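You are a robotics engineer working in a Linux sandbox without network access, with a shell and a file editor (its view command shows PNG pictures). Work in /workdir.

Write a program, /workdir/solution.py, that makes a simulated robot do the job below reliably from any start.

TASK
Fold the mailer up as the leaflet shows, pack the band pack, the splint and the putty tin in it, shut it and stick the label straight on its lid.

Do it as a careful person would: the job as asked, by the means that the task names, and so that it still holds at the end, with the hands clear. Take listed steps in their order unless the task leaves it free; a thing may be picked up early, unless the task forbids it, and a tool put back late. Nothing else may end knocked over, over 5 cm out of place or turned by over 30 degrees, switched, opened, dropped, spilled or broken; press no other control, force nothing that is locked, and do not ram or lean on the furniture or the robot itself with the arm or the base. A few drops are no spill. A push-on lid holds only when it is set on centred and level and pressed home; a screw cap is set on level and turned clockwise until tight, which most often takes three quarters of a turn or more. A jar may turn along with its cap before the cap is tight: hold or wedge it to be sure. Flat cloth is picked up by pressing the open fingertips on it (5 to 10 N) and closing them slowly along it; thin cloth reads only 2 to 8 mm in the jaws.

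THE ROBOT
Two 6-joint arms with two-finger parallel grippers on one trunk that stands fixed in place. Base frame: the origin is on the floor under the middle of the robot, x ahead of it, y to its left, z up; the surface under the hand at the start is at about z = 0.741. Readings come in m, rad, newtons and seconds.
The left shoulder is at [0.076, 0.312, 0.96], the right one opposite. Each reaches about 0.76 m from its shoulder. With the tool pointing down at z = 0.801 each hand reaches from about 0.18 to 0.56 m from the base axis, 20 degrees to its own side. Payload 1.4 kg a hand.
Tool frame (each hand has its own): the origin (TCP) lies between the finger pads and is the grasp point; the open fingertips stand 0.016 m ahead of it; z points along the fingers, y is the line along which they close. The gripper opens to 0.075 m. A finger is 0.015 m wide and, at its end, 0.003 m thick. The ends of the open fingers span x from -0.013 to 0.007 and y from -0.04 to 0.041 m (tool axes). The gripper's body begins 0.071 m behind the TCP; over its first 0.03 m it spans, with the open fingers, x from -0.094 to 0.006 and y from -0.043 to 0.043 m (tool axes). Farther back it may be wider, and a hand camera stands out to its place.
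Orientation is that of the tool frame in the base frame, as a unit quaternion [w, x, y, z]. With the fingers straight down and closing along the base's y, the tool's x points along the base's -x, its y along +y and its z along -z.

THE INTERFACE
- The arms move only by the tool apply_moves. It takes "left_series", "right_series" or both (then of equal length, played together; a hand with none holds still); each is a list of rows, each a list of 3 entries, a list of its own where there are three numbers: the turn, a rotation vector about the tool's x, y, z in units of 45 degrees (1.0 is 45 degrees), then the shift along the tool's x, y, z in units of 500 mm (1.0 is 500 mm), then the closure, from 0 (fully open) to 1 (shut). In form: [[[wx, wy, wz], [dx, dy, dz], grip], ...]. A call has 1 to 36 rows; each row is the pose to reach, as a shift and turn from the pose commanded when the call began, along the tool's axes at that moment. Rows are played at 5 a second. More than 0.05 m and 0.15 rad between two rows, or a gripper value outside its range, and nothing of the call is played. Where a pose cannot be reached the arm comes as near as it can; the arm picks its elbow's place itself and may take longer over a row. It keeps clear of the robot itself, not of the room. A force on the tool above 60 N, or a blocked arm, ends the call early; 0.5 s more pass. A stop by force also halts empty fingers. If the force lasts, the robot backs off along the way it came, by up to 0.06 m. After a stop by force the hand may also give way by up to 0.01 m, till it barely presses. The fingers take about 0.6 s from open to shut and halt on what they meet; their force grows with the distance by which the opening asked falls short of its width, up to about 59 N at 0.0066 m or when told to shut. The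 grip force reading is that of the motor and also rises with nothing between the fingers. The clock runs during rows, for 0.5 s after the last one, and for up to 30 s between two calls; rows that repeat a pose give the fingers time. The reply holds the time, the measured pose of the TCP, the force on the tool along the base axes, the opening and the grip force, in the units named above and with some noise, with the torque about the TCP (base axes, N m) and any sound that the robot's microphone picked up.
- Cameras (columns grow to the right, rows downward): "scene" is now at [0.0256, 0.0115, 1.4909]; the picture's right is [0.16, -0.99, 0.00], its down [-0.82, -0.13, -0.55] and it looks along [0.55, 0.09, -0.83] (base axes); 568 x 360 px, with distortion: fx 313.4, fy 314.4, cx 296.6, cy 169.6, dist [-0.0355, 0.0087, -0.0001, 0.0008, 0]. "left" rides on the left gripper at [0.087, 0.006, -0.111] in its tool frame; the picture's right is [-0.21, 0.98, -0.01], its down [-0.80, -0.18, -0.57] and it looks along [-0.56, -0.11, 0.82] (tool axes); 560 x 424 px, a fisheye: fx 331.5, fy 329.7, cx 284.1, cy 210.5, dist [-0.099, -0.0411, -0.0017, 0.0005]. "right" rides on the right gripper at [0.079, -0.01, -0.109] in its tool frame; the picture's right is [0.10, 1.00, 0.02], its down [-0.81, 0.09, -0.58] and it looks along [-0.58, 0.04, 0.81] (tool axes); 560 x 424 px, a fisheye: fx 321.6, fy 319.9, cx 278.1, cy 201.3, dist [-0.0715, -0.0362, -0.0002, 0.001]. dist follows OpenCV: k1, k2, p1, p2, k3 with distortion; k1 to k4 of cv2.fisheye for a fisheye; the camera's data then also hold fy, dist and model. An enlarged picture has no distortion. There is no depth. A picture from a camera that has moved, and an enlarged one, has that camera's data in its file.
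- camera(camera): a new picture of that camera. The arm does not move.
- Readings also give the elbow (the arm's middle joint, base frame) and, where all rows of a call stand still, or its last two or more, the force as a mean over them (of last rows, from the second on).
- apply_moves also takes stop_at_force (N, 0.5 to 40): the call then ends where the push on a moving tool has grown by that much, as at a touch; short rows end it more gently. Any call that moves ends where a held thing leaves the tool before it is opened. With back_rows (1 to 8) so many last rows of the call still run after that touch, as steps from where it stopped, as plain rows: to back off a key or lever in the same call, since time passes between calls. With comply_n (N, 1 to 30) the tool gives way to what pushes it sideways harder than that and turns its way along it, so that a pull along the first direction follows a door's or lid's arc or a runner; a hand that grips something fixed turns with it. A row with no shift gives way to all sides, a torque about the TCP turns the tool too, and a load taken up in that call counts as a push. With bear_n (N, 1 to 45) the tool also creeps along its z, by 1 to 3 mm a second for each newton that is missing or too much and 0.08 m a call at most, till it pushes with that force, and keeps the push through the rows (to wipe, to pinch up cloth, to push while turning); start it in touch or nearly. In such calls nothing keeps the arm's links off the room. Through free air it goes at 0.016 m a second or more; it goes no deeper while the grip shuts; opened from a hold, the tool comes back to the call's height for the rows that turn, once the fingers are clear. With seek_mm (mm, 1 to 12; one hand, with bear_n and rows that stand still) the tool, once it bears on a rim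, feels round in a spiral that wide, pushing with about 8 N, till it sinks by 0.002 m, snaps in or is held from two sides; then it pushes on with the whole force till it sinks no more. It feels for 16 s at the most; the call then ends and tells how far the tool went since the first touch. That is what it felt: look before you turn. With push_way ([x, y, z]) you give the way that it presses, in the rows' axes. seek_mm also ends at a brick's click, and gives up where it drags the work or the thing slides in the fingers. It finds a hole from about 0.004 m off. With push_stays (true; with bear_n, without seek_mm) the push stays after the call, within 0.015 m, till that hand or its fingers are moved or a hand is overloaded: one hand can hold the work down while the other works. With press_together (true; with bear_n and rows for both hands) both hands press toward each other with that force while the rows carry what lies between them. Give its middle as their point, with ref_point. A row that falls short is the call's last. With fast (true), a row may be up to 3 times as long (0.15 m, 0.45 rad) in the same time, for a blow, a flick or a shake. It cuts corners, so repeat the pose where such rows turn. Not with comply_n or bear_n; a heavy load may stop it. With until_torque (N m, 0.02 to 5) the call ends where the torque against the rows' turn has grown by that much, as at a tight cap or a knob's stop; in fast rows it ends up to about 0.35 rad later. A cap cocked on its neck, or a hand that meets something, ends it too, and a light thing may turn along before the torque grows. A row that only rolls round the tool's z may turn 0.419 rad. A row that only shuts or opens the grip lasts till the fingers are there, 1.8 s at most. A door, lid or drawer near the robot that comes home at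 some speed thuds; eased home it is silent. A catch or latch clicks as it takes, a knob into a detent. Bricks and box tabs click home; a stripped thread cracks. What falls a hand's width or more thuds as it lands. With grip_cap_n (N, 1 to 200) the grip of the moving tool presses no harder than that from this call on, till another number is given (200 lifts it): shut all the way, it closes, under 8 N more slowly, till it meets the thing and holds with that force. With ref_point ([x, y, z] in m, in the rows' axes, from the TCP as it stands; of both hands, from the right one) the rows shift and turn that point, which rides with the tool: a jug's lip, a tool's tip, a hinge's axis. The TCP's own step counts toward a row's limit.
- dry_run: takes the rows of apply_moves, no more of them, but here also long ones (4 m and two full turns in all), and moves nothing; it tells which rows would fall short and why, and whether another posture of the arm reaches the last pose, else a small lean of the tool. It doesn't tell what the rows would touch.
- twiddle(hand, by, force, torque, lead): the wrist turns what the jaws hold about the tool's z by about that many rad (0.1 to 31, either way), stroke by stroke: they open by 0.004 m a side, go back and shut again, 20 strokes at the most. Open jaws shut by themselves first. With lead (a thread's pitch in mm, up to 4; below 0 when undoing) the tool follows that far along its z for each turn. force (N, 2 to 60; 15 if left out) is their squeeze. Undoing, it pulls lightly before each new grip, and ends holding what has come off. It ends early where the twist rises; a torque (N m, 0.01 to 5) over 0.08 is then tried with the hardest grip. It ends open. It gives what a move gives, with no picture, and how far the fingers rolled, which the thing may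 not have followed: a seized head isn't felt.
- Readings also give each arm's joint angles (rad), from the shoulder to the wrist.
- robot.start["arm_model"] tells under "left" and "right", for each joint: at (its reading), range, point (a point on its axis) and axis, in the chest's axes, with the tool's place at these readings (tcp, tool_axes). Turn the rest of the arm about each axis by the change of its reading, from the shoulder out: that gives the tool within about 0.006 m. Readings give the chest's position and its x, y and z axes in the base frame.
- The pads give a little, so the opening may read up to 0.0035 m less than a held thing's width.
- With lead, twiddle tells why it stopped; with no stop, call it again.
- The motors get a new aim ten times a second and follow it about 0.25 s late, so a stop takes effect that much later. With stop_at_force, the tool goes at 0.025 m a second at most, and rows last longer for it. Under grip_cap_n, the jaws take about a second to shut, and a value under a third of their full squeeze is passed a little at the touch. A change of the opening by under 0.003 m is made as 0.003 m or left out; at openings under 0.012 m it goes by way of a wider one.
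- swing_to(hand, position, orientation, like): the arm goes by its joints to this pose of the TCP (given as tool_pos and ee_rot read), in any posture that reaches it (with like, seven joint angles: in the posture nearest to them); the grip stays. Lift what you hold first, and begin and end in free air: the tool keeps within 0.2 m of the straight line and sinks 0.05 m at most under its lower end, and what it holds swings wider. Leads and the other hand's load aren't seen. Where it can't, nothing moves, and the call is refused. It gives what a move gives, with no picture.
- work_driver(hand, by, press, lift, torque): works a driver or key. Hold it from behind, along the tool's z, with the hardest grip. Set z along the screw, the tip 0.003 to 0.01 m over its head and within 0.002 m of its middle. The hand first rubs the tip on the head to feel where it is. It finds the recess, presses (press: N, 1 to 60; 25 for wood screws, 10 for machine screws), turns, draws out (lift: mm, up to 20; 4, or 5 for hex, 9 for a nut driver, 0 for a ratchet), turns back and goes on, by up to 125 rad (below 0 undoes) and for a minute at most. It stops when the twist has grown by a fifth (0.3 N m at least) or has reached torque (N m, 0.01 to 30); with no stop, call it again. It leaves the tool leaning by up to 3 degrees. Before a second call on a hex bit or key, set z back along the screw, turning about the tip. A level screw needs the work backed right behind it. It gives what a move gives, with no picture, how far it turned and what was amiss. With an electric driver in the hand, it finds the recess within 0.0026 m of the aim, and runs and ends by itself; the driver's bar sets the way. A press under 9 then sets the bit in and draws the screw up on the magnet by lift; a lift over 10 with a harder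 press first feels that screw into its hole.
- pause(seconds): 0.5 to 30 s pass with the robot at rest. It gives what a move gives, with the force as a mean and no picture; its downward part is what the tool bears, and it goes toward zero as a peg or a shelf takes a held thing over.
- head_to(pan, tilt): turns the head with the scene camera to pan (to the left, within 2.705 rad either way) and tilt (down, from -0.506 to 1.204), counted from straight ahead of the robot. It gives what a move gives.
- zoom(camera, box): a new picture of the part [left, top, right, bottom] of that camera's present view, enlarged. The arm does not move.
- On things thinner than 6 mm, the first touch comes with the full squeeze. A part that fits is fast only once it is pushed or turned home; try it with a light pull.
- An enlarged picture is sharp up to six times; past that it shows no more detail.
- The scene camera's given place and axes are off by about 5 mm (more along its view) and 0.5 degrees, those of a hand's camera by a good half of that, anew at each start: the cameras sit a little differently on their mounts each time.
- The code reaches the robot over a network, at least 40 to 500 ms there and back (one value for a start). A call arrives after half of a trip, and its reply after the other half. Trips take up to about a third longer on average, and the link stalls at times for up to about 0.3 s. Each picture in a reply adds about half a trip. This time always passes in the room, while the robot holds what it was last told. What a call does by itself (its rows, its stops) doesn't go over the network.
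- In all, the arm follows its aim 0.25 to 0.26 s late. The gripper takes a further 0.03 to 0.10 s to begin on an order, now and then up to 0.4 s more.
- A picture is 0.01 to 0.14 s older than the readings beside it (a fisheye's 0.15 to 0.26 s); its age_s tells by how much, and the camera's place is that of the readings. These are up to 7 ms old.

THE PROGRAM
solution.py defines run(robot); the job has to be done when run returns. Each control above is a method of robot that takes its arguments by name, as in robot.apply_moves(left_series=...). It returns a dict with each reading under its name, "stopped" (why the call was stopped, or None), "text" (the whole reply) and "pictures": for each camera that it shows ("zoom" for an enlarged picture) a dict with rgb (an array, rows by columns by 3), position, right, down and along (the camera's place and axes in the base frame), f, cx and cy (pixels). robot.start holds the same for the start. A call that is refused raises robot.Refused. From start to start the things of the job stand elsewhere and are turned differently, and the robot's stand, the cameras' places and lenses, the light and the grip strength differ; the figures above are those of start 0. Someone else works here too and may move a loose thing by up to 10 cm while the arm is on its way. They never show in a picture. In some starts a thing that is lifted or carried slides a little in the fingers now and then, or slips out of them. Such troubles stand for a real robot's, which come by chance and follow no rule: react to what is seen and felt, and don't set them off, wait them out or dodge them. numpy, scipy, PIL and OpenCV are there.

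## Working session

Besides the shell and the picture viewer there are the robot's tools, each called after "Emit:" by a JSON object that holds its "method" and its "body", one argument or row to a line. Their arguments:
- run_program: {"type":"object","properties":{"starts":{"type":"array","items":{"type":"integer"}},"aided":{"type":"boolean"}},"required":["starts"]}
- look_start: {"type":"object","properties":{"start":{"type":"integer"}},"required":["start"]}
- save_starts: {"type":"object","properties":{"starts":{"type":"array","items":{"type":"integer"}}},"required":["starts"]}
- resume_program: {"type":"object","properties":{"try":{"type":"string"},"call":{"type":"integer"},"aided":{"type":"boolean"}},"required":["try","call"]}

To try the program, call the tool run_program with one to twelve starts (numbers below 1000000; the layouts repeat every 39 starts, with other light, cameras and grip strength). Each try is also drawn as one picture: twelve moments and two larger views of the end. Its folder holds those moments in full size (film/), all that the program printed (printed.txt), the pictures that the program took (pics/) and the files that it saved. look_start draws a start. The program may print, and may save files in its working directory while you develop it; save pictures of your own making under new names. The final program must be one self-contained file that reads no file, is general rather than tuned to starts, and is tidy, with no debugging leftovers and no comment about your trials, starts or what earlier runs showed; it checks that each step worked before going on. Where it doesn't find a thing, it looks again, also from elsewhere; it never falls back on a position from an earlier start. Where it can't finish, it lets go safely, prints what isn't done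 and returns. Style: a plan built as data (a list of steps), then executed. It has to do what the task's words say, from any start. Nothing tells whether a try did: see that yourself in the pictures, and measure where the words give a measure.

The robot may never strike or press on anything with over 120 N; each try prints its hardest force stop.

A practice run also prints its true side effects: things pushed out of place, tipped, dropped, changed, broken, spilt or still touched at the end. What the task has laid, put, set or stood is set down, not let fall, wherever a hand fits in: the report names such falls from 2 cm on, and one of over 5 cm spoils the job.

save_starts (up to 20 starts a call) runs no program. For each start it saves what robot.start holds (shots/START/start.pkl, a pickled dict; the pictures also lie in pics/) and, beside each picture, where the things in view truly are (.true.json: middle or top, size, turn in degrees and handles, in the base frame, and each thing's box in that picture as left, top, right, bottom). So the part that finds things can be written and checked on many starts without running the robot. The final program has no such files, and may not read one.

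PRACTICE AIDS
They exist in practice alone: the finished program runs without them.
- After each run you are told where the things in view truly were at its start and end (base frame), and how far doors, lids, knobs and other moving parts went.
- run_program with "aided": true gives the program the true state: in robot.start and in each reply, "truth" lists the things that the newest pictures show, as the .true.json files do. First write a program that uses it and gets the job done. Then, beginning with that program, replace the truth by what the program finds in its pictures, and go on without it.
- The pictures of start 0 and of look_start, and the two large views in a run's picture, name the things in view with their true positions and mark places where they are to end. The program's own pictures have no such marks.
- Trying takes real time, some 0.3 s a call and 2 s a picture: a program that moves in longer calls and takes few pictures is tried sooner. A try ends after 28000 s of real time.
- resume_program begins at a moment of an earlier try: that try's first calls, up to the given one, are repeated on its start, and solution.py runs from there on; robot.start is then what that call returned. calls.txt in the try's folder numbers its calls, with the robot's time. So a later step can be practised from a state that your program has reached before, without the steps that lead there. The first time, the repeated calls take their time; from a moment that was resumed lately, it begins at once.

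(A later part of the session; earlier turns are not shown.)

```bash
cd /workdir && cat src/fold.py && cat src/shut.py
```

```text
# ---------------------------------------------------------------- strokes that fold

LEANS = (42, 30, 18, 8)
BACK_EARS = ("left back ear", "right back ear")


def side_of(panel):
    return SIDE[panel.split()[0]]


def ear_prising(ear, push):
    """Stops that raise a flat ear: a finger lands beside its edge, pushes on it and takes it up by friction."""
    out = side_of(ear) * EX
    hinge, crease, tilts = 100 * out + 87 * EY, np.cross(out, EZ), np.tile(np.arange(-42, 43, 7), 2)
    # The pad's lowest corner has to lead: else it is a ramp that rides over the card.
    turns = (rot(np.outer(np.sign(tilts), EZ) * -9 * DEG) @ rot(-crease * 12 * DEG) @ rot(np.outer(tilts, out) * DEG)
             @ np.repeat([axes(-EZ, crease), axes(-EZ, -crease)], len(tilts) // 2, 0))

    def stop(angle, reach, push=0.0, up=0.0, height=0.0, speed=0.08):
        return touch(hinge + rot(crease * angle * DEG) @ out * reach + EZ * height, EZ, lambda _: (tilts / 40) ** 2,
                     out, turns, closure=0, force=up * EZ - push * rot(crease * 0.7 * angle * DEG) @ out,
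                     without=(ear,), speed=speed, grasps=np.arange(len(turns)))

    return ([stop(0, 65, height=18), stop(0, 65), stop(0, 65, 0, -4), stop(0, 58, 7, -4, speed=0.035),
             stop(0, 58, push, -2, speed=0.04), stop(0, 58, push, 0, speed=0.02)]
            + [stop(angle, 58, push, min(1.5, angle / 8), speed=0.01 + angle / 2000) for angle in range(8, 41, 8)]
            + [stop(32, 59, speed=0.15), stop(25, 75)])


def by_handle(hand, handle, angles, opening=0, along=20):
    """A stop that pinches a raised ear, or the standing front wall so far from its middle (mm), or is about to.

    Fingers that are open wide can come at an ear more steeply than it stands.
    """
    if handle == "front":
        spot, ways = (SIDE[hand] * along, -98), 90 + SIDE[hand] * np.arange(-10, 61, 10)
        bends = np.clip((88, 82), min(88, angles[handle]), angles[handle] + 14)
    else:
        spot, ways = (side_of(handle) * 134, 88), 90 + side_of(handle) * np.arange(50, 131, 10)
        bends = np.clip((57, 69) if opening > 44 else (45, 57, 69), 42, max(42, angles[handle] + opening / 2 - 8) if opening else 90)
    return astride(handle, *spot, angles, bends, ways, closure=closure_for(opening), speed=0.05)


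def tipping(hand, handle, crease, angles):
    """Stops that take the mailer by a handle and bend a crease whose far side stays on the table."""
    lying, last = ("floor", 15) if crease == PANELS[handle][0] else (crease, 2)
    return pinching([by_handle(hand, handle, {**angles, crease: angle, "lying": lying}, 0 if angle else 44, 40)
                     for angle in (0, 10, 20, 30, *np.linspace(40 if handle == "front" else 46, last, 6))])


def crease_push(panel, angles, radius, length=200):
    """About the force that holds a panel at its angle, at a distance (mm) from a crease of some length."""
    return folded(angles)[panel][:3, 2] * (0.45 + 0.006 * angles[panel]) * length / radius


def eased(stops):
    """The same stops backwards, with the push fading out."""
    return [replace(stop, force=np.array(stop.force) * share)
            for stop, share in zip(stops[::-1], np.linspace(0.7, 0, len(stops)))]


def back_lifting(ear, angles):
    """Stops that lift one end of the mailer by its ear, bend that flat again and turn the back wall up by it."""
    s, far, now = side_of(ear), OTHER[ear.split()[0]], angles["back"]

    def stop(tilt, angle, *bends):
        then = {**angles, **side_angles(far, 0, tilt), "back": angle, "lying": f"{far} inner"}
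        return astride(ear, s * 134, 90, then, bends, 90 + s * np.arange(75, 101, 5), closure=closure_for(0 if tilt else 44))

    return pinching([stop(*station) for station in (
        (0, now, 42), (10, now, 25, 35), (22, now, 0, 10), (33, now, -14), (42, now, -26), (36, 25, -5, 5), (30, 50, 0, 8),
        (30, 75, 0, 8), (30, 102, 0, 8), (25, 78, 0, 8), (16, 58, 5), (8, 48, 9))])


def back_pressing(hand, now, over):
    """Stops that bend the standing back wall far over with shut fingers, so that it springs back upright."""
    def stop(angle, off=0):
        angles = {"back": angle, "lid": min(2, 1.9 * (155 - angle))}  # the lid comes to lie on the front wall
        x, y = np.interp(angle, (55, 100), (80, 25)), np.interp(angle, (45, 90, 135), (185, 150, 134))
        return behind("lid", SIDE[hand] * x, y, angles, near(2, (-SIDE[hand], 0, -1), 75), off, speed=0.05,
                      force=crease_push("back", angles, y - 62) * np.clip((angle - now) / 50, 0, 1),
                      without=(f"{hand} wing",) if angle < 80 else ())

    way = [stop(now, 25)] + [stop(angle) for angle in np.linspace(now, over, 6)]
    return way + eased([stop(92, 28)] + [stop(angle) for angle in np.linspace(92, over, 5)[:-1]])


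def leaning(out, lean, skews=(-12, 0, 12)):
    """Orientations whose fingers close across a crease and lean outward from it, with their costs."""
    crease, tilts = np.cross(out, EZ), np.tile(np.arange(-56, 57, 8), 2)
    turns = (rot(-crease * lean * DEG) @ rot(np.outer(tilts, out) * DEG)
             @ np.repeat([axes(-EZ, crease), axes(-EZ, -crease)], len(tilts) // 2, 0))
    return (np.vstack([rot(EZ * skew * DEG) @ turns for skew in skews]),
            np.concatenate([(tilts / 45) ** 2 + abs(skew) / 30 for skew in skews]))


def rearing(panel, edge, out, way, back, lean, length, depth):
    """Stops that put a leaning finger under the raised edge of a panel and take it through a list of creases.

    back: the creases on the way back, as the card follows the finger. length: of the crease; depth: of the finger, in mm.
    """
    crease, (turns, costs) = np.cross(out, EZ), leaning(out, lean)
    costs += ((42 - lean) / 45) ** 2

    def stop(angles, off=0.0, high=0.0):
        place, slope = folded(angles)[panel], sum(angles.values())
        point = apply(place, np.array([*edge, 0]) * MM) / MM - depth * rot(crease * max(slope, 90 - lean) * DEG) @ out
        point = np.maximum(point, (-np.inf, -np.inf, 1)) + off * out + high * EZ
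        rise = min(90 - slope, lean + 12) * DEG
        size = (0.45 + 0.006 * max(angles.values())) * length / np.interp(slope + lean, (70, 90), (40, 46))
        size *= np.clip((slope - sum(way[0].values())) / 20, 0, 1) / math.sin(slope * DEG + rise)
        return touch(point, EZ if slope < 40 else -place[:3, 2], lambda _: costs, out, turns, angles=angles,
                     force=size * (EZ * math.sin(rise) - out * math.cos(rise)), without=tuple(angles), speed=0.05,
                     closure=closure_for(np.interp(slope, (60, 120), (75, 23 + depth))))

    clear = depth * math.sin(lean * DEG)
    return ([stop(way[0], clear + 14, 22), stop(way[0], clear + 8)] + [stop(angles) for angles in way]
            + eased([stop(back[-1], 20, 5)] + [stop(angles) for angles in back[::-1]]))


def front_turning(x, now, over, lean):
    way, back = np.linspace(now, over, 9), np.linspace(over, 0.62 * (over - 8), 5)[1:]
    return rearing("front", (x, -124.5), -EY, *([{"front": a} for a in part] for part in (way, back)), lean, 200, 17)


def ear_turning(ear, angles, over):
    """Stops that swing an ear far into the box with shut fingers."""
    hand, wall, _ = ear.split()
    now = angles[ear]

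    def stop(angle, off=0):
        then = {**angles, ear: angle}
        y = np.interp(angle, (0, 70, 130), (73, 79, 71)) * (1 if wall == "back" else -1)
        return behind(ear, SIDE[hand] * 146, y, then, near(2, (-SIDE[hand], 0.2, -1.2), 60),
                      off, force=crease_push(ear, then, 46, 57) * np.clip((angle - now) / 50, 0, 1), speed=0.05)

    way = [stop(now, 16)] + [stop(angle) for angle in np.linspace(now, over, 7)]
    return way + eased([stop(75, 20)] + [stop(angle) for angle in np.linspace(75, over, 5)[:-1]])


def ear_pressing(ear, angles):
    """Stops that set shut fingertips across an ear's top edge and draw it down to the floor: its wall stands upright."""
    hand, wall, _ = ear.split()
    turns = TURNS[(np.abs(TURNS[:, 0, 0]) > 0.75) & (np.abs(TURNS[:, 2, 0]) < 0.2) & (TURNS[:, 2, 2] < -0.5)]

    def stop(angle, high=0.0, press=0.0):
        place = folded({**angles, wall: angle})[ear]
        point = apply(place, np.array([SIDE[hand] * 125, 120 if wall == "back" else -120, 1.5]) * MM) / MM
        return touch(point + high * EZ, EZ, both(near(2, -EZ, 70), near(0, EX, 45, True)), None, turns, angles={wall: angle}, force=-press * EZ,
                     without=(ear,), speed=0.04, grasps=np.arange(len(turns)))

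    now = angles[wall]
    return [stop(now, 22), stop(now, 0, 2), stop(now, 0, 6), stop(92, 0, 8), stop(88, 3), stop(86, 25)]


def side_panels(hand):
    return tuple(f"{hand} {name}" for name in ("outer", "top", "inner", "front ear", "back ear"))


def side_angles(hand, outer, rolled):
    """The creases of a side wall whose inner part is rolled so far."""
    top = np.interp(rolled, (0, 55, 100, 150, 180), (0, 38, 70, 85, 85))
    return dict(zip(side_panels(hand), (outer, top, rolled - top)))


def side_rolling(hand, angles, lean):
    """Stops that roll the inner wall over with one finger, while the other bears up the outer wall."""
    s, outer, inner = SIDE[hand], f"{hand} outer", f"{hand} inner"
    now = np.minimum([angles[outer], rolled(angles, hand)], (84, 135))

    def stop(raised, rolled, off=0):
        then = {**side_angles(hand, raised, rolled), "back": 93}
        places = folded(then)
        high, radius = np.interp(rolled, (100, 150), (48, 26)), np.interp(raised + rolled, (110, 190, 240), (36, 48, 46))
        point = apply(places[inner], np.array([s * (173.1 + radius), 16, -off]) * MM) / MM
        span = point - apply(places[outer], np.array([s * (103.2 + high), 16, 0]) * MM) / MM
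        turns, costs = leaning(s * EX, min(lean, math.atan2(span[2], -s * span[0]) / DEG), (0,))
        costs += (50 - lean) / 12
        share = np.clip((raised - now[0]) / (88 - now[0]), 0, 1)
        return touch(point, -places[inner][:3, 2], lambda _: costs, -s * EX, turns, angles=then, speed=0.04,
                     closure=closure_for(min(66, np.linalg.norm(span) + off)), without=side_panels(hand),
                     force=-share * np.array([s * np.interp(rolled, (100, 150), (1.2, 2.6)), 0,
                                              np.interp(raised + rolled, (110, 180), (0, 3.2))]))

    upright = 88, np.clip(now[1], 100, 140)
    way = [*np.linspace(now, upright, 4), *np.linspace(upright, (89, 150), 4)[1:]]
    return [stop(*now, 20)] + [stop(*pair) for pair in way]


def side_seating(hand, *stations):
    """Stops with the jaws astride the rolled wall, so far down that the palm can press on its ridge."""
    s, turns = SIDE[hand], axes((0.04 * SIDE[hand], 0.71, -0.7), (0.03 * SIDE[hand], -1, -1))[None]
    return [touch((s * x, y, z), -s * EX, None, -s * EX, turns, angles={**side_angles(hand, 90, 180), "back": 92}, speed=0.05,
                  closure=closure_for(opening), without=side_panels(hand) + ("tuck",), force=(s * push, 0.15 * press, -press),
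                  at=PALM if press > 5 else TIP) for x, y, z, opening, push, press in stations]


def side_raising(hand, angles, lean):
    outer, roll = angles[f"{hand} outer"], rolled(angles, hand)
    way = [(outer, roll), *np.linspace((outer + 10, roll + 10), (86, roll + 25), 5), (88, 70)]
    back = np.linspace((88, 60), (46, 36), 4)
    return rearing(f"{hand} inner", (SIDE[hand] * 233.7, 0), SIDE[hand] * EX,
                   *([side_angles(hand, *pair) for pair in part] for part in (way, back)), lean, 75, 28)


# ---------------------------------------------------------------- steps that fold

def bend_over(bench, stroke, dwell=8):
    """Plays a stroke, staying a while before its last five stops, so that the crease takes the bend."""
    bench.play(stroke[:-5])
    bench.settle(stroke[:-5])
    bench.rig.wait(dwell)
    bench.play(stroke[-5:])
    bench.angles.update(stroke.stops[-1].angles)


def handle_of(bench):
    upright = bench.angles["front"] > (45 if bench.angles["back"] > 20 else 62)
    return "front" if upright else max(BACK_EARS, key=bench.angles.get)


def begin_at_ear(bench, ears, stops_for):
    """Pins the back wall down and begins the best stroke that either hand can make at one of these ears."""
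    found = []
    for ear, hand in product(ears, HANDS):
        beside = apply(bench.mailer, np.array([side_of(ear) * 172, 87, 0]) * MM)
        spots = [(-side_of(ear) * x, 90) for x in (40, 60, 80)]
        if bench.inland(beside) > 0.01 and distances(*bench.things.values())[cells(beside)] > 0.03:
            with contextlib.suppress(Trouble):
                stroke = bench.plan(hand, *stops_for(ear))
                bench.pinning(spots, stroke, press=25)
                found.append((stroke.cost + (hand not in ear), spots, stroke))
    if not found:
        raise Trouble("no hand can get at an ear")
    _, spots, stroke = min(found, key=lambda entry: entry[0])
    bench.hold(spots, stroke, press=25)
    return bench.begin(stroke)


def prise_ear(bench, attempt):
    stroke = begin_at_ear(bench, BACK_EARS, lambda ear: [ear_prising(ear, 7 + attempt % 3)])
    bench.angles[stroke.stops[0].without[0]] = 18
    bench.play(stroke[:-2])
    bench.rig.wait(2)
    bench.play(stroke[-2:])


def raise_ear(bench, attempt):
    ear = max(BACK_EARS, key=bench.angles.get)
    way, back = ([{ear: angle} for angle in np.linspace(*part)] for part in ((bench.angles[ear], 72, 5), (66, 40, 4)))
    choices = [rearing(ear, (side_of(ear) * 157, 87), side_of(ear) * EX, way, back, lean, 57, 17) for lean in LEANS]
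    bend_over(bench, begin_at_ear(bench, [ear], lambda _: choices), 3)


def crease_wall(bench, attempt, wall, spots):
    """Gives a flat wall its first bend by the mailer's handle, so that a finger can get under it."""
    handle = handle_of(bench)
    hand = OTHER[wall.split()[0]] if handle == "front" else handle.split()[0]
    stroke = bench.plan(hand, tipping(hand, handle, wall, bench.angles))
    bench.hold([(-SIDE[hand] * x, y) for x, y in spots], stroke, press=20)
    with bench.pinch(stroke) as rest:
        bench.angles[wall] = 12
        bench.play(rest[:-5])
        bench.rig.wait(4)
        bench.play(rest[-5:])


def raise_front(bench, attempt, over):
    """The push comes as near to the hand that holds the mailer as there is room, so that the mailer does not swivel."""
    for x, spots in ((-32, ((20, 25), (40, 25), (60, 25))), (-6, ((120, 18), (120, 25))), (-32, ((120, 18), (120, 25)))):
        with contextlib.suppress(Trouble):
            stroke = bench.plan("left", *(front_turning(x, bench.angles["front"], over + 5 * bool(attempt), lean) for lean in LEANS))
            bench.pinning(spots, stroke, press=27)
            break
    else:
        raise Trouble("the hands have no room at the front wall")
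    bench.hold(spots, stroke, press=27)
    bend_over(bench, bench.begin(stroke))


def lift_back(bench, attempt):
    ear = max(BACK_EARS, key=bench.angles.get)
    hand = ear.split()[0]
    stroke = bench.plan(hand, back_lifting(ear, bench.angles))
    bench.hold([(-SIDE[hand] * x, y) for x, y in ((198, -15), (210, -30))], stroke)
    with bench.pinch(stroke) as rest:
        bench.angles.update({ear: 1, "back": 48, **side_angles(OTHER[hand], 1, 10)})
        for part in (rest[:4], rest[4:8]):
            bench.play(part)
            bench.rig.wait(5)
        bench.play(rest[8:])


def raise_back(bench, attempt):
    stroke = bench.plan("left", back_pressing("left", bench.angles["back"], 161 + 5 * bool(attempt)))
    bench.hold([(135, -15), (150, -15)], stroke, press=27)
    bend_over(bench, bench.begin(stroke))


def fold_ear(bench, attempt, ear):
    hand = ear.split()[0]
    stroke = bench.plan(hand, ear_turning(ear, bench.angles, 142))
    bench.hold([(-SIDE[hand] * x, 0) for x in (30, 55, 75)], stroke, press=14)
    bend_over(bench, bench.begin(stroke), 5)


def raise_side(bench, attempt, hand):
    stroke = bench.plan(hand, *(side_raising(hand, bench.angles, lean) for lean in LEANS))
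    bench.hold([(-SIDE[hand] * x, 0) for x in (25, 45)], stroke, press=18)
    bend_over(bench, bench.begin(stroke), 5)


def clamp_front(bench, stroke):
    """Holds the tray down by its front wall, for the other hand's stroke."""
    hand, angles = OTHER[stroke.hand], bench.angles
    grasps = [astride("front", SIDE[hand] * x, -96, angles, [angles["front"]], 90 + SIDE[hand] * np.arange(0, 51, 10))
              for x in (0, 20, 40, 55, 68)]
    bench.clamp(hand, bench.holding_pose(hand, either(pinching(grasps)), [stroke], 18), 18)


def hold_tray(bench, stroke):
    """Holds the tray down by its floor, or where there is no room for that, by its front wall."""
    try:
        bench.hold([(-SIDE[stroke.hand] * x, y) for x in (45, 25, 5) for y in (0, 25, -20)], stroke, press=12)
    except Trouble:
        clamp_front(bench, stroke)


def stand_walls(bench):
    """Draws sagging front and back walls upright by their ears, which else stand too high for the side walls."""
    sagging = [wall for wall in ("front", "back") if bench.angles[wall] < 84.5 and "left side" not in bench.achieved]
    for wall in sagging:
        stroke = bench.plan("right", ear_pressing(f"right {wall} ear", bench.angles))
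        hold_tray(bench, stroke)
        bench.play(bench.begin(stroke)[:-2])
        bench.rig.wait(3)
        bench.play(stroke[-2:])
        bench.angles[wall] = 86
    if sagging:
        bench.step_back()
        find_mailer(bench)


def seat_side(bench, hand):
    """Nips the rolled wall flat, keeps it so with a light grip and presses on its ridge ever harder, till its tabs click."""
    rig = bench.rig
    for presses in ((1, 10, 16, 20, 24, 28), (1, 18, 26, 32, 38)):
        for press, stop in zip(presses, side_seating(hand, *((100, 23, 17, 0, 0, press) for press in presses))):
            bench.play(Stroke(hand, [stop], bench.mailer @ stop.poses))
            for _ in range(5 if press == 1 else 0):
                for cap, seconds in ((200, 2), (5, 0.5)):
                    rig.grip(hand, 1, grip_cap_n=cap)
                    rig.wait(seconds)
                if bench.arms[hand].opening < 10 * MM:
                    break
            if "click" in rig.heard or bench.arms[hand].opening > 13 * MM:
                return


def lock_side(bench, attempt, hand):
    stand_walls(bench)
    way_in = side_seating(hand, (89, 21, 20, 31, -1, 4), (95, 22, 18, 19, 1, 1), (100, 23, 18, 0, 2, 1))
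    way_out = side_seating(hand, (100, 23, 19, 9, 0, 0), (95, 23, 19, 18, 1, 0), (82, 20, 30, 44, 0, 0), (78, 12, 100, 70, 0, 0))
    leans = (50, 39, 28)[:1 + attempt]
    stroke = bench.plan(hand, *(side_rolling(hand, bench.angles, lean) + way_in + way_out for lean in leans))
    if f"{OTHER[hand]} side" in bench.achieved:
        clamp_front(bench, stroke)
    else:
        bench.hold([(-SIDE[hand] * x, y) for x in (25, 45, 10) for y in (0, 25)], stroke, press=18)
    bench.rig.heard = ""
    try:
        bench.play(bench.begin(stroke)[:-len(way_out)])
        with contextlib.suppress(Trouble):
            seat_side(bench, hand)
        bench.play(stroke[-len(way_out):])
        bench.rig.grip(hand, stroke.stops[-1].closure, grip_cap_n=200)
    finally:
        bench.seen.update(side_angles(hand, 52, 105))
        bench.angles.update(side_angles(hand, 90, 178))
        if "click" in bench.rig.heard:
            bench.achieved.add(f"{hand} side")


# ---------------------------------------------------------------- shutting the lid

SHUT = {"lid": 90, "tuck": 92, "left wing": 92, "right wing": 92, "front": 90, "back": 90}
LID_TOP = np.array([0, 0, 65]) * MM


def flap_spot(hand, flap, radius):
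    """A place of the flat blank (mm) on a flap of the lid, so far from its crease."""
    return (SIDE[hand] * 20, 244 + radius) if flap == "tuck" else (SIDE[hand] * (92.2 + radius), 186)


def flap_bending(hand, flap, angles, over, rest, press):
    """Stops that take a flap of the standing lid by its faces, bend it over and let it go where it should rest."""
    s, now = SIDE[hand], angles[flap]
    skews, (radius, clear) = np.arange(20, 71, 10), (24, 88) if flap == "tuck" else (20, 65)

    def stop(angle, opening=0, back=0):
        grasp = astride(flap, *flap_spot(hand, flap, radius), {**angles, flap: angle}, [angle], 270 - s * skews,
                        closure=closure_for(opening), force=(0, 0, 0 if opening else -press), speed=0.08)
        return replace(grasp, poses=grasp.poses @ pose(None, -back * MM * EZ), costs=np.tile((skews / 30 - 1.6) ** 2, 2))

    return ([stop(now, 40, min(clear, 72)), stop(now, 40), stop(now)] + [stop(angle) for angle in np.linspace(now, over, 6)[1:]]
            + [stop((over + rest) / 2), stop(rest), stop(rest, 40), stop(rest, 40, 5), stop(rest, 40, clear)])


def flap_nipping(hand, flap, angles, over, rest, push):
    """Stops that roll a bent flap over with one finger and nip it against the lid. A push on the tuck tips the lid."""
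    lid, now = folded(angles)["lid"][:3, :3], angles[flap]
    inward, out = lid[:, 2], lid @ np.cross(EZ, PANELS[flap][2])
    radius, tip = (42, 14) if flap == "tuck" else (38, 0)

    def stop(angle, slack, off=0):
        then = {**angles, flap: angle}
        place = folded({**then, "lid": angles["lid"] + np.clip(min(angle - slack, 0.55 * (112 - angle)), 0, tip)})[flap]
        point = apply(place, np.array([*flap_spot(hand, flap, radius), 0]) * MM) / MM + off * out
        opening = radius * math.sin(max(angle, 90) * DEG) + np.interp(angle, (110, 135, 170), (16, 7, 2))
        like = both(near(2, -out, 70), near(1, inward, np.interp(angle, (90, 150), (30, 17)), True))
        return touch(point, -place[:3, 2], like, inward, angles=then, closure=closure_for(opening), speed=0.04,
                     without=(flap, "lid"), force=-push * np.interp(angle, (now, now + 40, 130, 170), (0, 1, 0.8, 0)) * out)

    way = [stop(now, now, 22)] + [stop(angle, now) for angle in np.linspace(now, over, 7)]
    return way + eased([stop(rest, rest, 30)] + [stop(angle, rest) for angle in np.linspace(rest, over - 3, 4)])


def work_flaps(bench, *strokes):
    strokes = [bench.begin(stroke) for stroke in strokes]
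    for part, dwell in ((slice(2), 0.5), (slice(2, -5), 6), (slice(-5, -2), 0.5)):
        bench.play(*(stroke[part] for stroke in strokes))
        bench.rig.wait(dwell)
    bench.play(*(stroke[-2:] for stroke in strokes))
    for stroke in strokes:
        flap = stroke.stops[-1].without[0]
        bench.angles[flap] = stroke.stops[-1].angles[flap]


def bend_wings(bench, attempt):
    """Bends both wings at once: their twists on the box then cancel."""
    work_flaps(bench, *(bench.plan(hand, flap_bending(hand, f"{hand} wing", bench.angles, 90, 48, 2)) for hand in HANDS))


def work_flap(bench, stroke):
    clamp_front(bench, stroke)
    work_flaps(bench, stroke)


def flatten_wing(bench, attempt, hand):
    """A wing that has got bent forward would catch the side wall as it rolls in."""
    stroke = bench.plan(hand, flap_bending(hand, f"{hand} wing", bench.angles, -27, 0, 0))
    hold_tray(bench, stroke)
    work_flaps(bench, stroke)


def bend_tuck(bench, attempt):
    work_flap(bench, bench.plan_either(lambda hand: flap_bending(hand, "tuck", bench.angles, 86, 45, 3)))


def fold_tuck(bench, attempt):
    work_flap(bench, bench.plan_either(lambda hand: flap_nipping(hand, "tuck", bench.angles, 122 + 3 * attempt, 66, 5)))


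def fold_wing(bench, attempt, hand):
    work_flap(bench, bench.plan(hand, flap_nipping(hand, f"{hand} wing", bench.angles, min(151 + 6 * attempt, 166), 95, 3.2)))


def lid_lowering(hand, angles):
    """Stops that roll the tuck over with one finger, nip it toward the lid and lower both till it is behind the front wall.

    That finger then swings up and out over the wall, while the other stays on the lid and presses it home.
    """
    def stop(lid, tuck, push=(0, 0), wider=0, upright=0, high=0):
        then, lean = {**angles, "lid": lid, "tuck": tuck}, max(lid - 17, -12)
        places, across = folded(then), rot(EX * lean * DEG) @ EY
        opening = (3 + 39 * math.sin(max(tuck, 90) * DEG)) / math.cos((lid - lean) * DEG)
        point = apply(places["tuck"], np.array([*flap_spot(hand, "tuck", 39), 0]) * MM) / MM + high * EZ
        panel, finger, point = ("lid", EY, point + opening * across) if upright else ("tuck", -EY, point)
        turns, costs = leaning(-EY, lean - upright, (0,))
        return touch(point, -places[panel][:3, 2], lambda _: costs, finger, turns, angles=then, speed=0.05,
                     closure=closure_for(opening + wider), force=places["lid"][:3, :3] @ (0, -push[0], push[1]),
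                     without=LID_PANELS + ("front",))

    lid, tuck = angles["lid"], angles["tuck"]
    tipped = lid + np.clip(0.45 * (90 - tuck), 5, 14)  # under the finger; much more, and the box would slide away
    rolling = zip((lid, tipped, tipped, (tipped + 9) / 2), np.linspace(tuck, 114, 4), (12, 9, 6, 0))
    return ([stop(lid, tuck, wider=16, high=35)] + [stop(a, b, (min(4, (b - tuck) / 11), 0), wider) for a, b, wider in rolling]
            + [stop(angle, 124, (np.interp(angle, (20, 45, 70), (2.4, 0.9, 0.5)), min(2.2, (angle - lid) / 17)))
               for angle in np.linspace(min(tipped + 4, 62), 72, 5)]
            + [stop(73, 122, (0.4, 2.5), 9, 28), stop(76, 122, (0.6, 3), 22, 50), stop(83, 122, (0.4, 4), 22, 57),
               stop(90, 122, (0, 5), 22, 64), stop(90, 122, (0, 12), 22, 64), stop(90, 122, (0, 0), 22, 64),
               stop(60, 122, (0, 0), 30, 34, 70)])


def lid_pressing(angles):
    """Stops that press the lid down by its fold with the shut fingertips."""
    def stop(angle, press=0.0, off=0):
        return on_panel("lid", -25, 228, {**angles, "lid": angle}, off, like=near(2, (0.2, 0.15, -1), 30),
                        force=-press * EZ, without=("lid", "tuck"), speed=0.05)

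    now = min(angles["lid"], 84)
    return ([stop(now, off=35), stop(now)] + [stop(angle, 2.5) for angle in np.linspace(now, 90, 4)[1:]]
            + [stop(90, 11), stop(90), stop(90, off=95)])


def shut_lid(bench, attempt):
    """Where there is room, the right hand stands on the table behind the box, so that this cannot slide away."""
    plan_labelling(bench)  # once the lid is down, the box cannot be moved
    stroke = bench.plan("left", lid_lowering("left", bench.angles))
    with contextlib.suppress(Trouble):
        bench.hold([(x, 74) for x in (15, 35, 55)], stroke, press=8, height=0, berth=0.02)
    bench.play(bench.begin(stroke)[:4])
    bench.settle(stroke[:5], 3)
    if bench.short_of(stroke[:5])[2] < -8 * MM:
        bench.play(stroke[3::-1])
        raise Trouble("the tuck flap has not come between the fingers")
    bench.play(stroke[5:10])
    bench.play(stroke[10:-2], extra=bench.settle(stroke[:10], 2, 1))
    bench.rig.wait(6)
    bench.play(stroke[-2:])
    bench.angles.update(lid=90, tuck=100)


def press_lid(bench, attempt):
    stroke = bench.plan("left", lid_pressing(bench.angles))
    bench.play(bench.begin(stroke)[:-2])
    bench.rig.wait(5 + 5 * attempt)
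    bench.play(stroke[-2:])
```

```bash
cd /workdir && cat src/pack.py && cat src/plan.py && cat tmp/tk.py && cat b.sh p.sh
```

```text
# ---------------------------------------------------------------- packing

GRIP_TILTS = np.arange(-24, 57, 8)


def turned(place, *degrees):
    return place @ pose(rot(np.outer(degrees, EZ) * DEG))


def gripping(name, places, opening, high=0, **more):
    """A stop with the fingers across a thing's width, for some places (mailer's frame); the first is liked best."""
    turns = rot(np.outer((0, 180), EZ) * DEG)[:, None] @ rot(np.outer(GRIP_TILTS, -EY) * DEG) @ axes(-EZ, -EX)
    poses = (places[:, None] @ touch((0, 0, 4), EZ, turns=turns.reshape(-1, 3, 3)).poses).reshape(-1, 4, 4)
    tilts = np.resize(GRIP_TILTS, len(poses))
    costs = ((tilts - 20) / 60) ** 2 + 0.4 * (np.arange(len(poses)) >= 2 * len(GRIP_TILTS))
    return Stop(pose(None, high * MM * EZ) @ poses, costs, closure=closure_for(opening), grasps=tilts,
                **{"without": (name,), **more})


def free_grips(bench, name):
    """The turns of a thing's place at which both fingers come down clear of its neighbours, and how wide they open."""
    item = bench.items[name]
    places = turned(item.place, *(range(0, 180, 15) if name == TIN else (0, -8, 8)))
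    from_others = distances(*(cloud for other, cloud in bench.things.items() if other in ITEMS and other != name))
    for wide in np.minimum(75, item.size[1] / MM + np.array([28, 16])):
        prints = np.array([(x, s * (wide / 2 + y), 0) for x in (-14, 0, 14) for s in (-1, 1) for y in (0, 9)]) * MM
        free = from_others[cells(apply(places, prints))].min(1) > 6 * MM
        if free.any():
            return inverse(bench.mailer) @ places[free], wide
    raise Trouble(f"the fingers have no room beside the {name}")


def carrying(bench, name, places, spare, high):
    """Stops that lift a thing so high, set it down at one of the places and let go by so many mm."""
    (here, wide), width = free_grips(bench, name), bench.items[name].size[1] / MM
    loose = min(75, width + spare)
    return [gripping(name, here, wide, 60), gripping(name, here, wide), gripping(name, here, width, high),
            gripping(name, places, width, high, swing=170), gripping(name, places, width, 24),
            gripping(name, places, width, speed=0.03, without=tuple(ITEMS)), gripping(name, places, loose, without=tuple(ITEMS)),
            gripping(name, places, loose, 24, speed=0.04), gripping(name, places, loose, 85)]


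def hooking(bench, name, hand):
    """Stops that draw the nearer end of a far thing toward the shoulder, which turns it lengthwise to the arm."""
    item = bench.items[name]
    here, toward = inverse(bench.mailer) @ item.place, unit(apply(inverse(item.place), ARM_BASE[hand]) * (1, 1, 0))
    way = toward if name == TIN else unit(toward + np.sign(toward) * EY)
    start = -0.05 * way if name == TIN else np.sign(toward) * (item.size * (0.3, -0.5, 0) - 0.024 * EY) - 0.006 * toward
    return [touch(apply(here, start + way * pull * MM) / MM + high * EZ, EZ, near(2, -EZ, 70), without=(name,), speed=0.05)
            for pull, high in ((0, 45), (0, 5), (45, 5), (85, 5), (75, 45))]


def seats(bench, name):
    """Where a thing may lie in the box: the cartons at its ends, clear of the wings, and the tin between them.

    A carton goes in with its outer edge raised, which keeps the thick part of the finger off the side wall.
    """
    edges = {}
    for other, item in bench.items.items():
        if other not in (name, TIN) and other in bench.achieved:
            x = (inverse(bench.mailer) @ item.place)[0, 3]
            edges[np.sign(x)] = x - np.sign(x) * item.size[1] / 2
    if name == TIN:
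        return [turned(level((edges.get(-1, -0.03) + edges.get(1, 0.03)) / 2, 0.008, CARD, 0), 90, 75, 105)]
    width = bench.items[name].size[1]
    return [about((s * (0.078 - width), 0, CARD), -s * 14 * DEG * EY) @ turned(level(s * (0.078 - width / 2), 0.005, CARD, 0), 90)
            for s in (1, -1) if s not in edges]


def is_inside(bench, name):
    x, y, _ = (inverse(bench.mailer) @ bench.items[name].place)[:3, 3]
    return abs(x) < 0.08 and abs(y) < 0.04


def loose_items(bench):
    return [name for name in ITEMS if name not in bench.achieved]


def free_spots(bench, name, mailer, needed):
    """Places in easy reach where a thing is out of the way of the work on a mailer at this pose."""
    place = bench.items[name].place
    shoulder = ARM_BASE[nearer_hands(place)[0]]
    taken = [cloud for other, cloud in bench.things.items() if other != name]
    taken += [apply(bench.mailer @ T, PANEL_POINTS[panel]) for panel, T in folded(bench.angles).items() if panel]
    room, reach = distances(*taken, *needed), np.linalg.norm((GRID - shoulder)[..., :2], axis=2)
    from_work = distances(box_points(mailer @ pose(None, HUB), (0.56, 0.4, 0.01)))
    liking = np.minimum(room, 0.11) + 0.5 * np.minimum(from_work, 0.12) - 0.3 * np.abs(reach - 0.36)
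    way = np.linalg.norm((GRID - place[:3, 3])[..., :2], axis=2)
    liking -= 0.05 * way + 0.2 * np.maximum(0, 0.39 - GRID[..., 0])
    liking[(room < 0.06) | (way < 0.05) | (bench.inland(GRID) < 0.07) | (GRID[..., 0] < 0.28) | (np.abs(GRID[..., 1]) > 0.55)] = -np.inf
    for _ in range(3):
        spot = GRID.reshape(-1, 3)[liking.argmax()]
        if np.isfinite(liking.max()):
            yield turned(inverse(bench.mailer) @ level(*spot[:2], bench.mailer[2, 3], 0), 0, -30, 30, -60, 60, 90)
        liking[np.linalg.norm(GRID - spot, axis=2) < 0.06] = -np.inf


def nearer_hands(place):
    return HANDS if place[1, 3] > 0 else HANDS[::-1]


def plan_carrying(bench, name, choices, spare, high):
    for hand in nearer_hands(bench.items[name].place):
        with contextlib.suppress(Trouble):
            return bench.plan(hand, *(carrying(bench, name, places, spare, high) for places in choices))
    return None


def carry(bench, name, stroke):
    """Plays a carrying stroke, feeling by the jaws' opening whether the thing is still between them."""
    hand, rig, arm, item = stroke.hand, bench.rig, bench.arms[stroke.hand], bench.items[name]

    def feel():
        if abs(arm.opening - item.size[1]) > 9 * MM:
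            raise Trouble(f"the {name} is not between the fingers")

    held = Stroke(hand, [replace(stop, closure=1) for stop in stroke.stops], stroke.poses)
    bench.begin(stroke)
    if has_moved(bench, hand, name):
        raise Trouble(f"the {name} has been moved")
    bench.play(stroke[1:2])
    bench.home_in(hand, stroke.poses[1], 1.5 * MM)
    if np.linalg.norm(bench.short_of(stroke[:2])) > 7 * MM:
        raise Trouble(f"the fingers do not get down beside the {name}")
    rig.grip(hand, 1, grip_cap_n=5)
    feel()
    bench.play(held[2:3])
    feel()
    arm.load = 0.04
    del bench.things[name]
    try:
        bench.play(bench.begin(held[3:5]))
    except Trouble:
        bench.play(bench.begin(held[2:0:-1]))
        raise
    finally:
        bench.put(name, replace(item, place=stroke.poses[5] @ inverse(stroke.poses[1]) @ item.place))
    feel()
    bench.home_in(hand, stroke.poses[4])
    stroke.poses[5:] = pose(None, apply(arm.aim, TIP) - apply(stroke.poses[4], TIP)) @ stroke.poses[5:]
    bench.play(held[5:6])
    rig.release(hand, stroke.stops[6].closure)
    arm.load = 0.0
    bench.play(stroke[7:])


def hook(bench, name):
    hand = nearer_hands(bench.items[name].place)[0]
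    bench.play(bench.begin(bench.plan(hand, hooking(bench, name, hand))))


def set_aside(bench, name, mailer, needed=()):
    """Lays a thing, or else one that crowds it, on a free spot; if it is out of the hands' reach, draws it nearer."""
    apart = {other: distances(bench.things[name])[cells(bench.things[other])].min() for other in loose_items(bench)}
    for thing in [name] + [other for other in apart if other != name and apart[other] < 0.03]:
        for places in free_spots(bench, thing, mailer, needed):
            if stroke := plan_carrying(bench, thing, [places], 28, 40):
                return carry(bench, thing, stroke)
    return hook(bench, name)


def have_in_view(bench, attempt, name):
    """Makes sure that the standing lid does not hide a thing from the head camera."""
    item, view = bench.items[name], bench.eyes.whole
    card, thing = view.project(apply(bench.mailer, raised_points(bench.angles))), view.project(box_points(item.place, item.size))
    if not is_inside(bench, name) and np.linalg.norm(card[:, None] - thing, axis=2).min() < 3:
        raise Trouble(f"the lid hides the {name}")


def pack(bench, attempt, name):
    if not is_inside(bench, name):
        stroke = plan_carrying(bench, name, seats(bench, name), 7, 92)
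        if not stroke:
            return set_aside(bench, name, bench.mailer, [GRID[GRID[..., 0] < 0.33]])
        carry(bench, name, stroke)
        bench.step_back()
        find_mailer(bench)
        find_item(bench, name)
    if is_inside(bench, name):
        bench.achieved.add(name)
    return None


# ---------------------------------------------------------------- the plan

@dataclass
class Step:
    what: str
    action: Callable  # takes the bench and the number of earlier attempts
    measure: Callable  # takes the bench and tells how far the step has got
    goal: float = 0.5
    kept: float = 0.5  # what will do once it is done, or has been tried three times
    stand: Stand = None
    tries: int = 5
    rehearsal: Callable = None  # what has to be possible at the stand, if not the action itself


def crease(name):
    return lambda bench: bench.angles[name]


def edge_height(bench, hand):
    """About how far (mm) the edge of a side wall stands off the table."""
    return (130 * bench.angles[f"{hand} outer"] + 40 * rolled(bench.angles, hand)) * DEG


def ear_height(bench):
    """An ear is wanted as a handle till the back wall is up."""
    return 90 if bench.angles["back"] > 33 else max(map(bench.angles.get, BACK_EARS))


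def wing_flatness(bench, hand):
    """A wing has to stay flat till its side is locked."""
    return 0 if f"{hand} side" in bench.achieved else -bench.angles[f"{hand} wing"]


def achieved(what):
    return lambda bench: what in bench.achieved


AS_IT_LIES = Stand()
OPEN = Stand(0.395)
CLEAR_BEHIND = replace(OPEN, hidden=((-70, 240, 120), (70, 240, 120)))
BY_THE_SIDE = {hand: Stand(0.41, ((SIDE[hand] * 250, 0, 50),)) for hand in HANDS}
TRAY = Stand(0.41)
ASKEW = {hand: replace(TRAY, yaw=-90 - SIDE[hand] * 14) for hand in HANDS}

PLAN = [
    Step("find the things", survey, achieved("survey")),
    *[Step(f"gauge the {hand} hand", partial(calibrate, hand=hand), achieved(f"{hand} hand")) for hand in HANDS],
    Step("prise up an ear", prise_ear, ear_height, 10, 8, AS_IT_LIES),
    Step("raise the ear as a handle", raise_ear, ear_height, 30, 24, AS_IT_LIES),
    Step("crease the front wall", partial(crease_wall, wall="front", spots=((50, -86), (75, -86), (25, -86))), crease("front"), 7, 6, OPEN),
    Step("lift the front wall", partial(raise_front, over=137), crease("front"), 68, 50, OPEN),
    Step("lift the lid", lift_back, crease("back"), 36, 33, CLEAR_BEHIND),
    Step("stand the back wall up", raise_back, crease("back"), 82, 68, OPEN),
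    Step("stand the front wall up", partial(raise_front, over=161), crease("front"), 83, 72, OPEN),
    *[Step(f"turn in the {ear}", partial(fold_ear, ear=ear), crease(ear), 65, 45, OPEN)
      for ear in ("left back ear", "left front ear", "right back ear", "right front ear")],
    *[step for hand in HANDS for step in (
        Step(f"crease the {hand} side", partial(crease_wall, wall=f"{hand} outer", spots=((152, -30), (156, -48), (156, -10))),
             partial(edge_height, hand=hand), 12, 8, TRAY),
        Step(f"raise the {hand} side", partial(raise_side, hand=hand), crease(f"{hand} outer"), 36, 25, BY_THE_SIDE[hand]))],
    *[step for hand in HANDS for step in (
        Step(f"flatten the {hand} wing", partial(flatten_wing, hand=hand), partial(wing_flatness, hand=hand), -7, -11, ASKEW[hand]),
        Step(f"lock the {hand} side", partial(lock_side, hand=hand), achieved(f"{hand} side"), stand=TRAY, tries=7))],
    *[Step(f"pack the {name}", partial(pack, name=name), achieved(name), stand=TRAY, tries=9,
           rehearsal=partial(have_in_view, name=name)) for name in ITEMS],
    Step("bend the lid's wings", bend_wings, lambda bench: min(bench.angles[f"{hand} wing"] for hand in HANDS), 35, 25, TRAY),
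    Step("bend the tuck flap", bend_tuck, crease("tuck"), 37, 30, TRAY),
    Step("fold the tuck flap", fold_tuck, crease("tuck"), 60, 56, TRAY),
    *[Step(f"fold the {hand} wing", partial(fold_wing, hand=hand), crease(f"{hand} wing"), 81, 78, TRAY) for hand in HANDS],
    Step("shut the lid", shut_lid, crease("lid"), 61, 61, TRAY),
    Step("press the lid home", press_lid, crease("lid"), 86, 61, AS_IT_LIES),
    Step("stick the label on", stick_label, achieved("label"), tries=4),
    Step("see that the lid has stayed shut", press_lid, crease("lid"), 86, 86, AS_IT_LIES),
]


def perform(bench, step, attempt):
    """One attempt at a step, and a look at what came of it."""
    bench.whim = bench.random.normal(0, 0.3 * min(attempt // 2, 2), (3, 3))
    for arm in bench.arms.values():
        arm.wariness = arm.wariness + 8 * MM if attempt and bench.rig.balked else 0.0
        arm.leeway = min(arm.leeway + 1.5 * MM * bench.troubled, 6 * MM) if attempt else 0.0
    bench.rig.balked = bench.troubled = False
    with bench.trying(step.what):
        if step.stand:
            bring_to(bench, attempt, step.stand, partial(step.rehearsal or step.action, attempt=attempt))
        step.action(bench, attempt)
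    if step.stand:
        with contextlib.suppress(Trouble):
            find_mailer(bench)


def execute(bench, plan):
    """Always works on the first step that is not done; gives the steps that are left."""
    while True:
        left = [step for step in plan if step.measure(bench) < (step.kept if step.what in bench.passed else step.goal)]
        bench.passed |= {step.what for step in plan[:plan.index(left[0]) if left else None]}
        if not left or bench.attempts[left[0].what] >= left[0].tries:
            return left
        step = left[0]
        (bench.passed.add if bench.attempts[step.what] == 2 else bench.passed.discard)(step.what)
        perform(bench, step, bench.attempts[step.what])
        bench.attempts[step.what] += 1


def run(robot):
    bench = Bench(Rig(robot))
    left = execute(bench, PLAN)
    bench.recover()
    print("Not done: " + "; ".join(step.what for step in left) if left else "Done.")
import glob
S.WHY[0]=0
for run in sorted(glob.glob('/workdir/runs/16[69]_*')):
    try: b=rsnap(run.split('/')[-1],'fold the tuck',0)
    except Exception as e: continue
    r=[]
    for hand in HANDS:
        try:
            st=b.plan(hand,flap_nipping(hand,'tuck',b.angles,122,66,5));r.append('%.0f'%st.cost)
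            def clamp(h,T,p): r.append('ok%.0f'%(apply(inverse(b.mailer)@T,TIP)[0]*1e3))
            b.clamp=clamp;clamp_front(b,st)
        except Trouble as e: r.append('X'+re.search(r'stop (\d+)',e.args[0])[1])
    print(run[-3:],pstr(b.mailer)[:8],*r,end=' | ')
cd /workdir; cat src/core.py src/blank.py src/sight.py src/survey.py src/motion.py src/look.py src/work.py src/fold.py src/pack.py src/slide.py src/shut.py src/label.py src/plan.py > clean.py
if [ "$1" = clean ]; then cp clean.py solution.py; else cat clean.py exp/dev.py ${1:+exp/$1.py} > solution.py; fi; python3 -m py_compile solution.py
cd /workdir; (echo "import sys;sys.path[:0]=['tools','.']"; echo "from fsn import *"; echo "S.log=lambda *a:0"; cat) > tmp/t.py; python3 tmp/t.py
```

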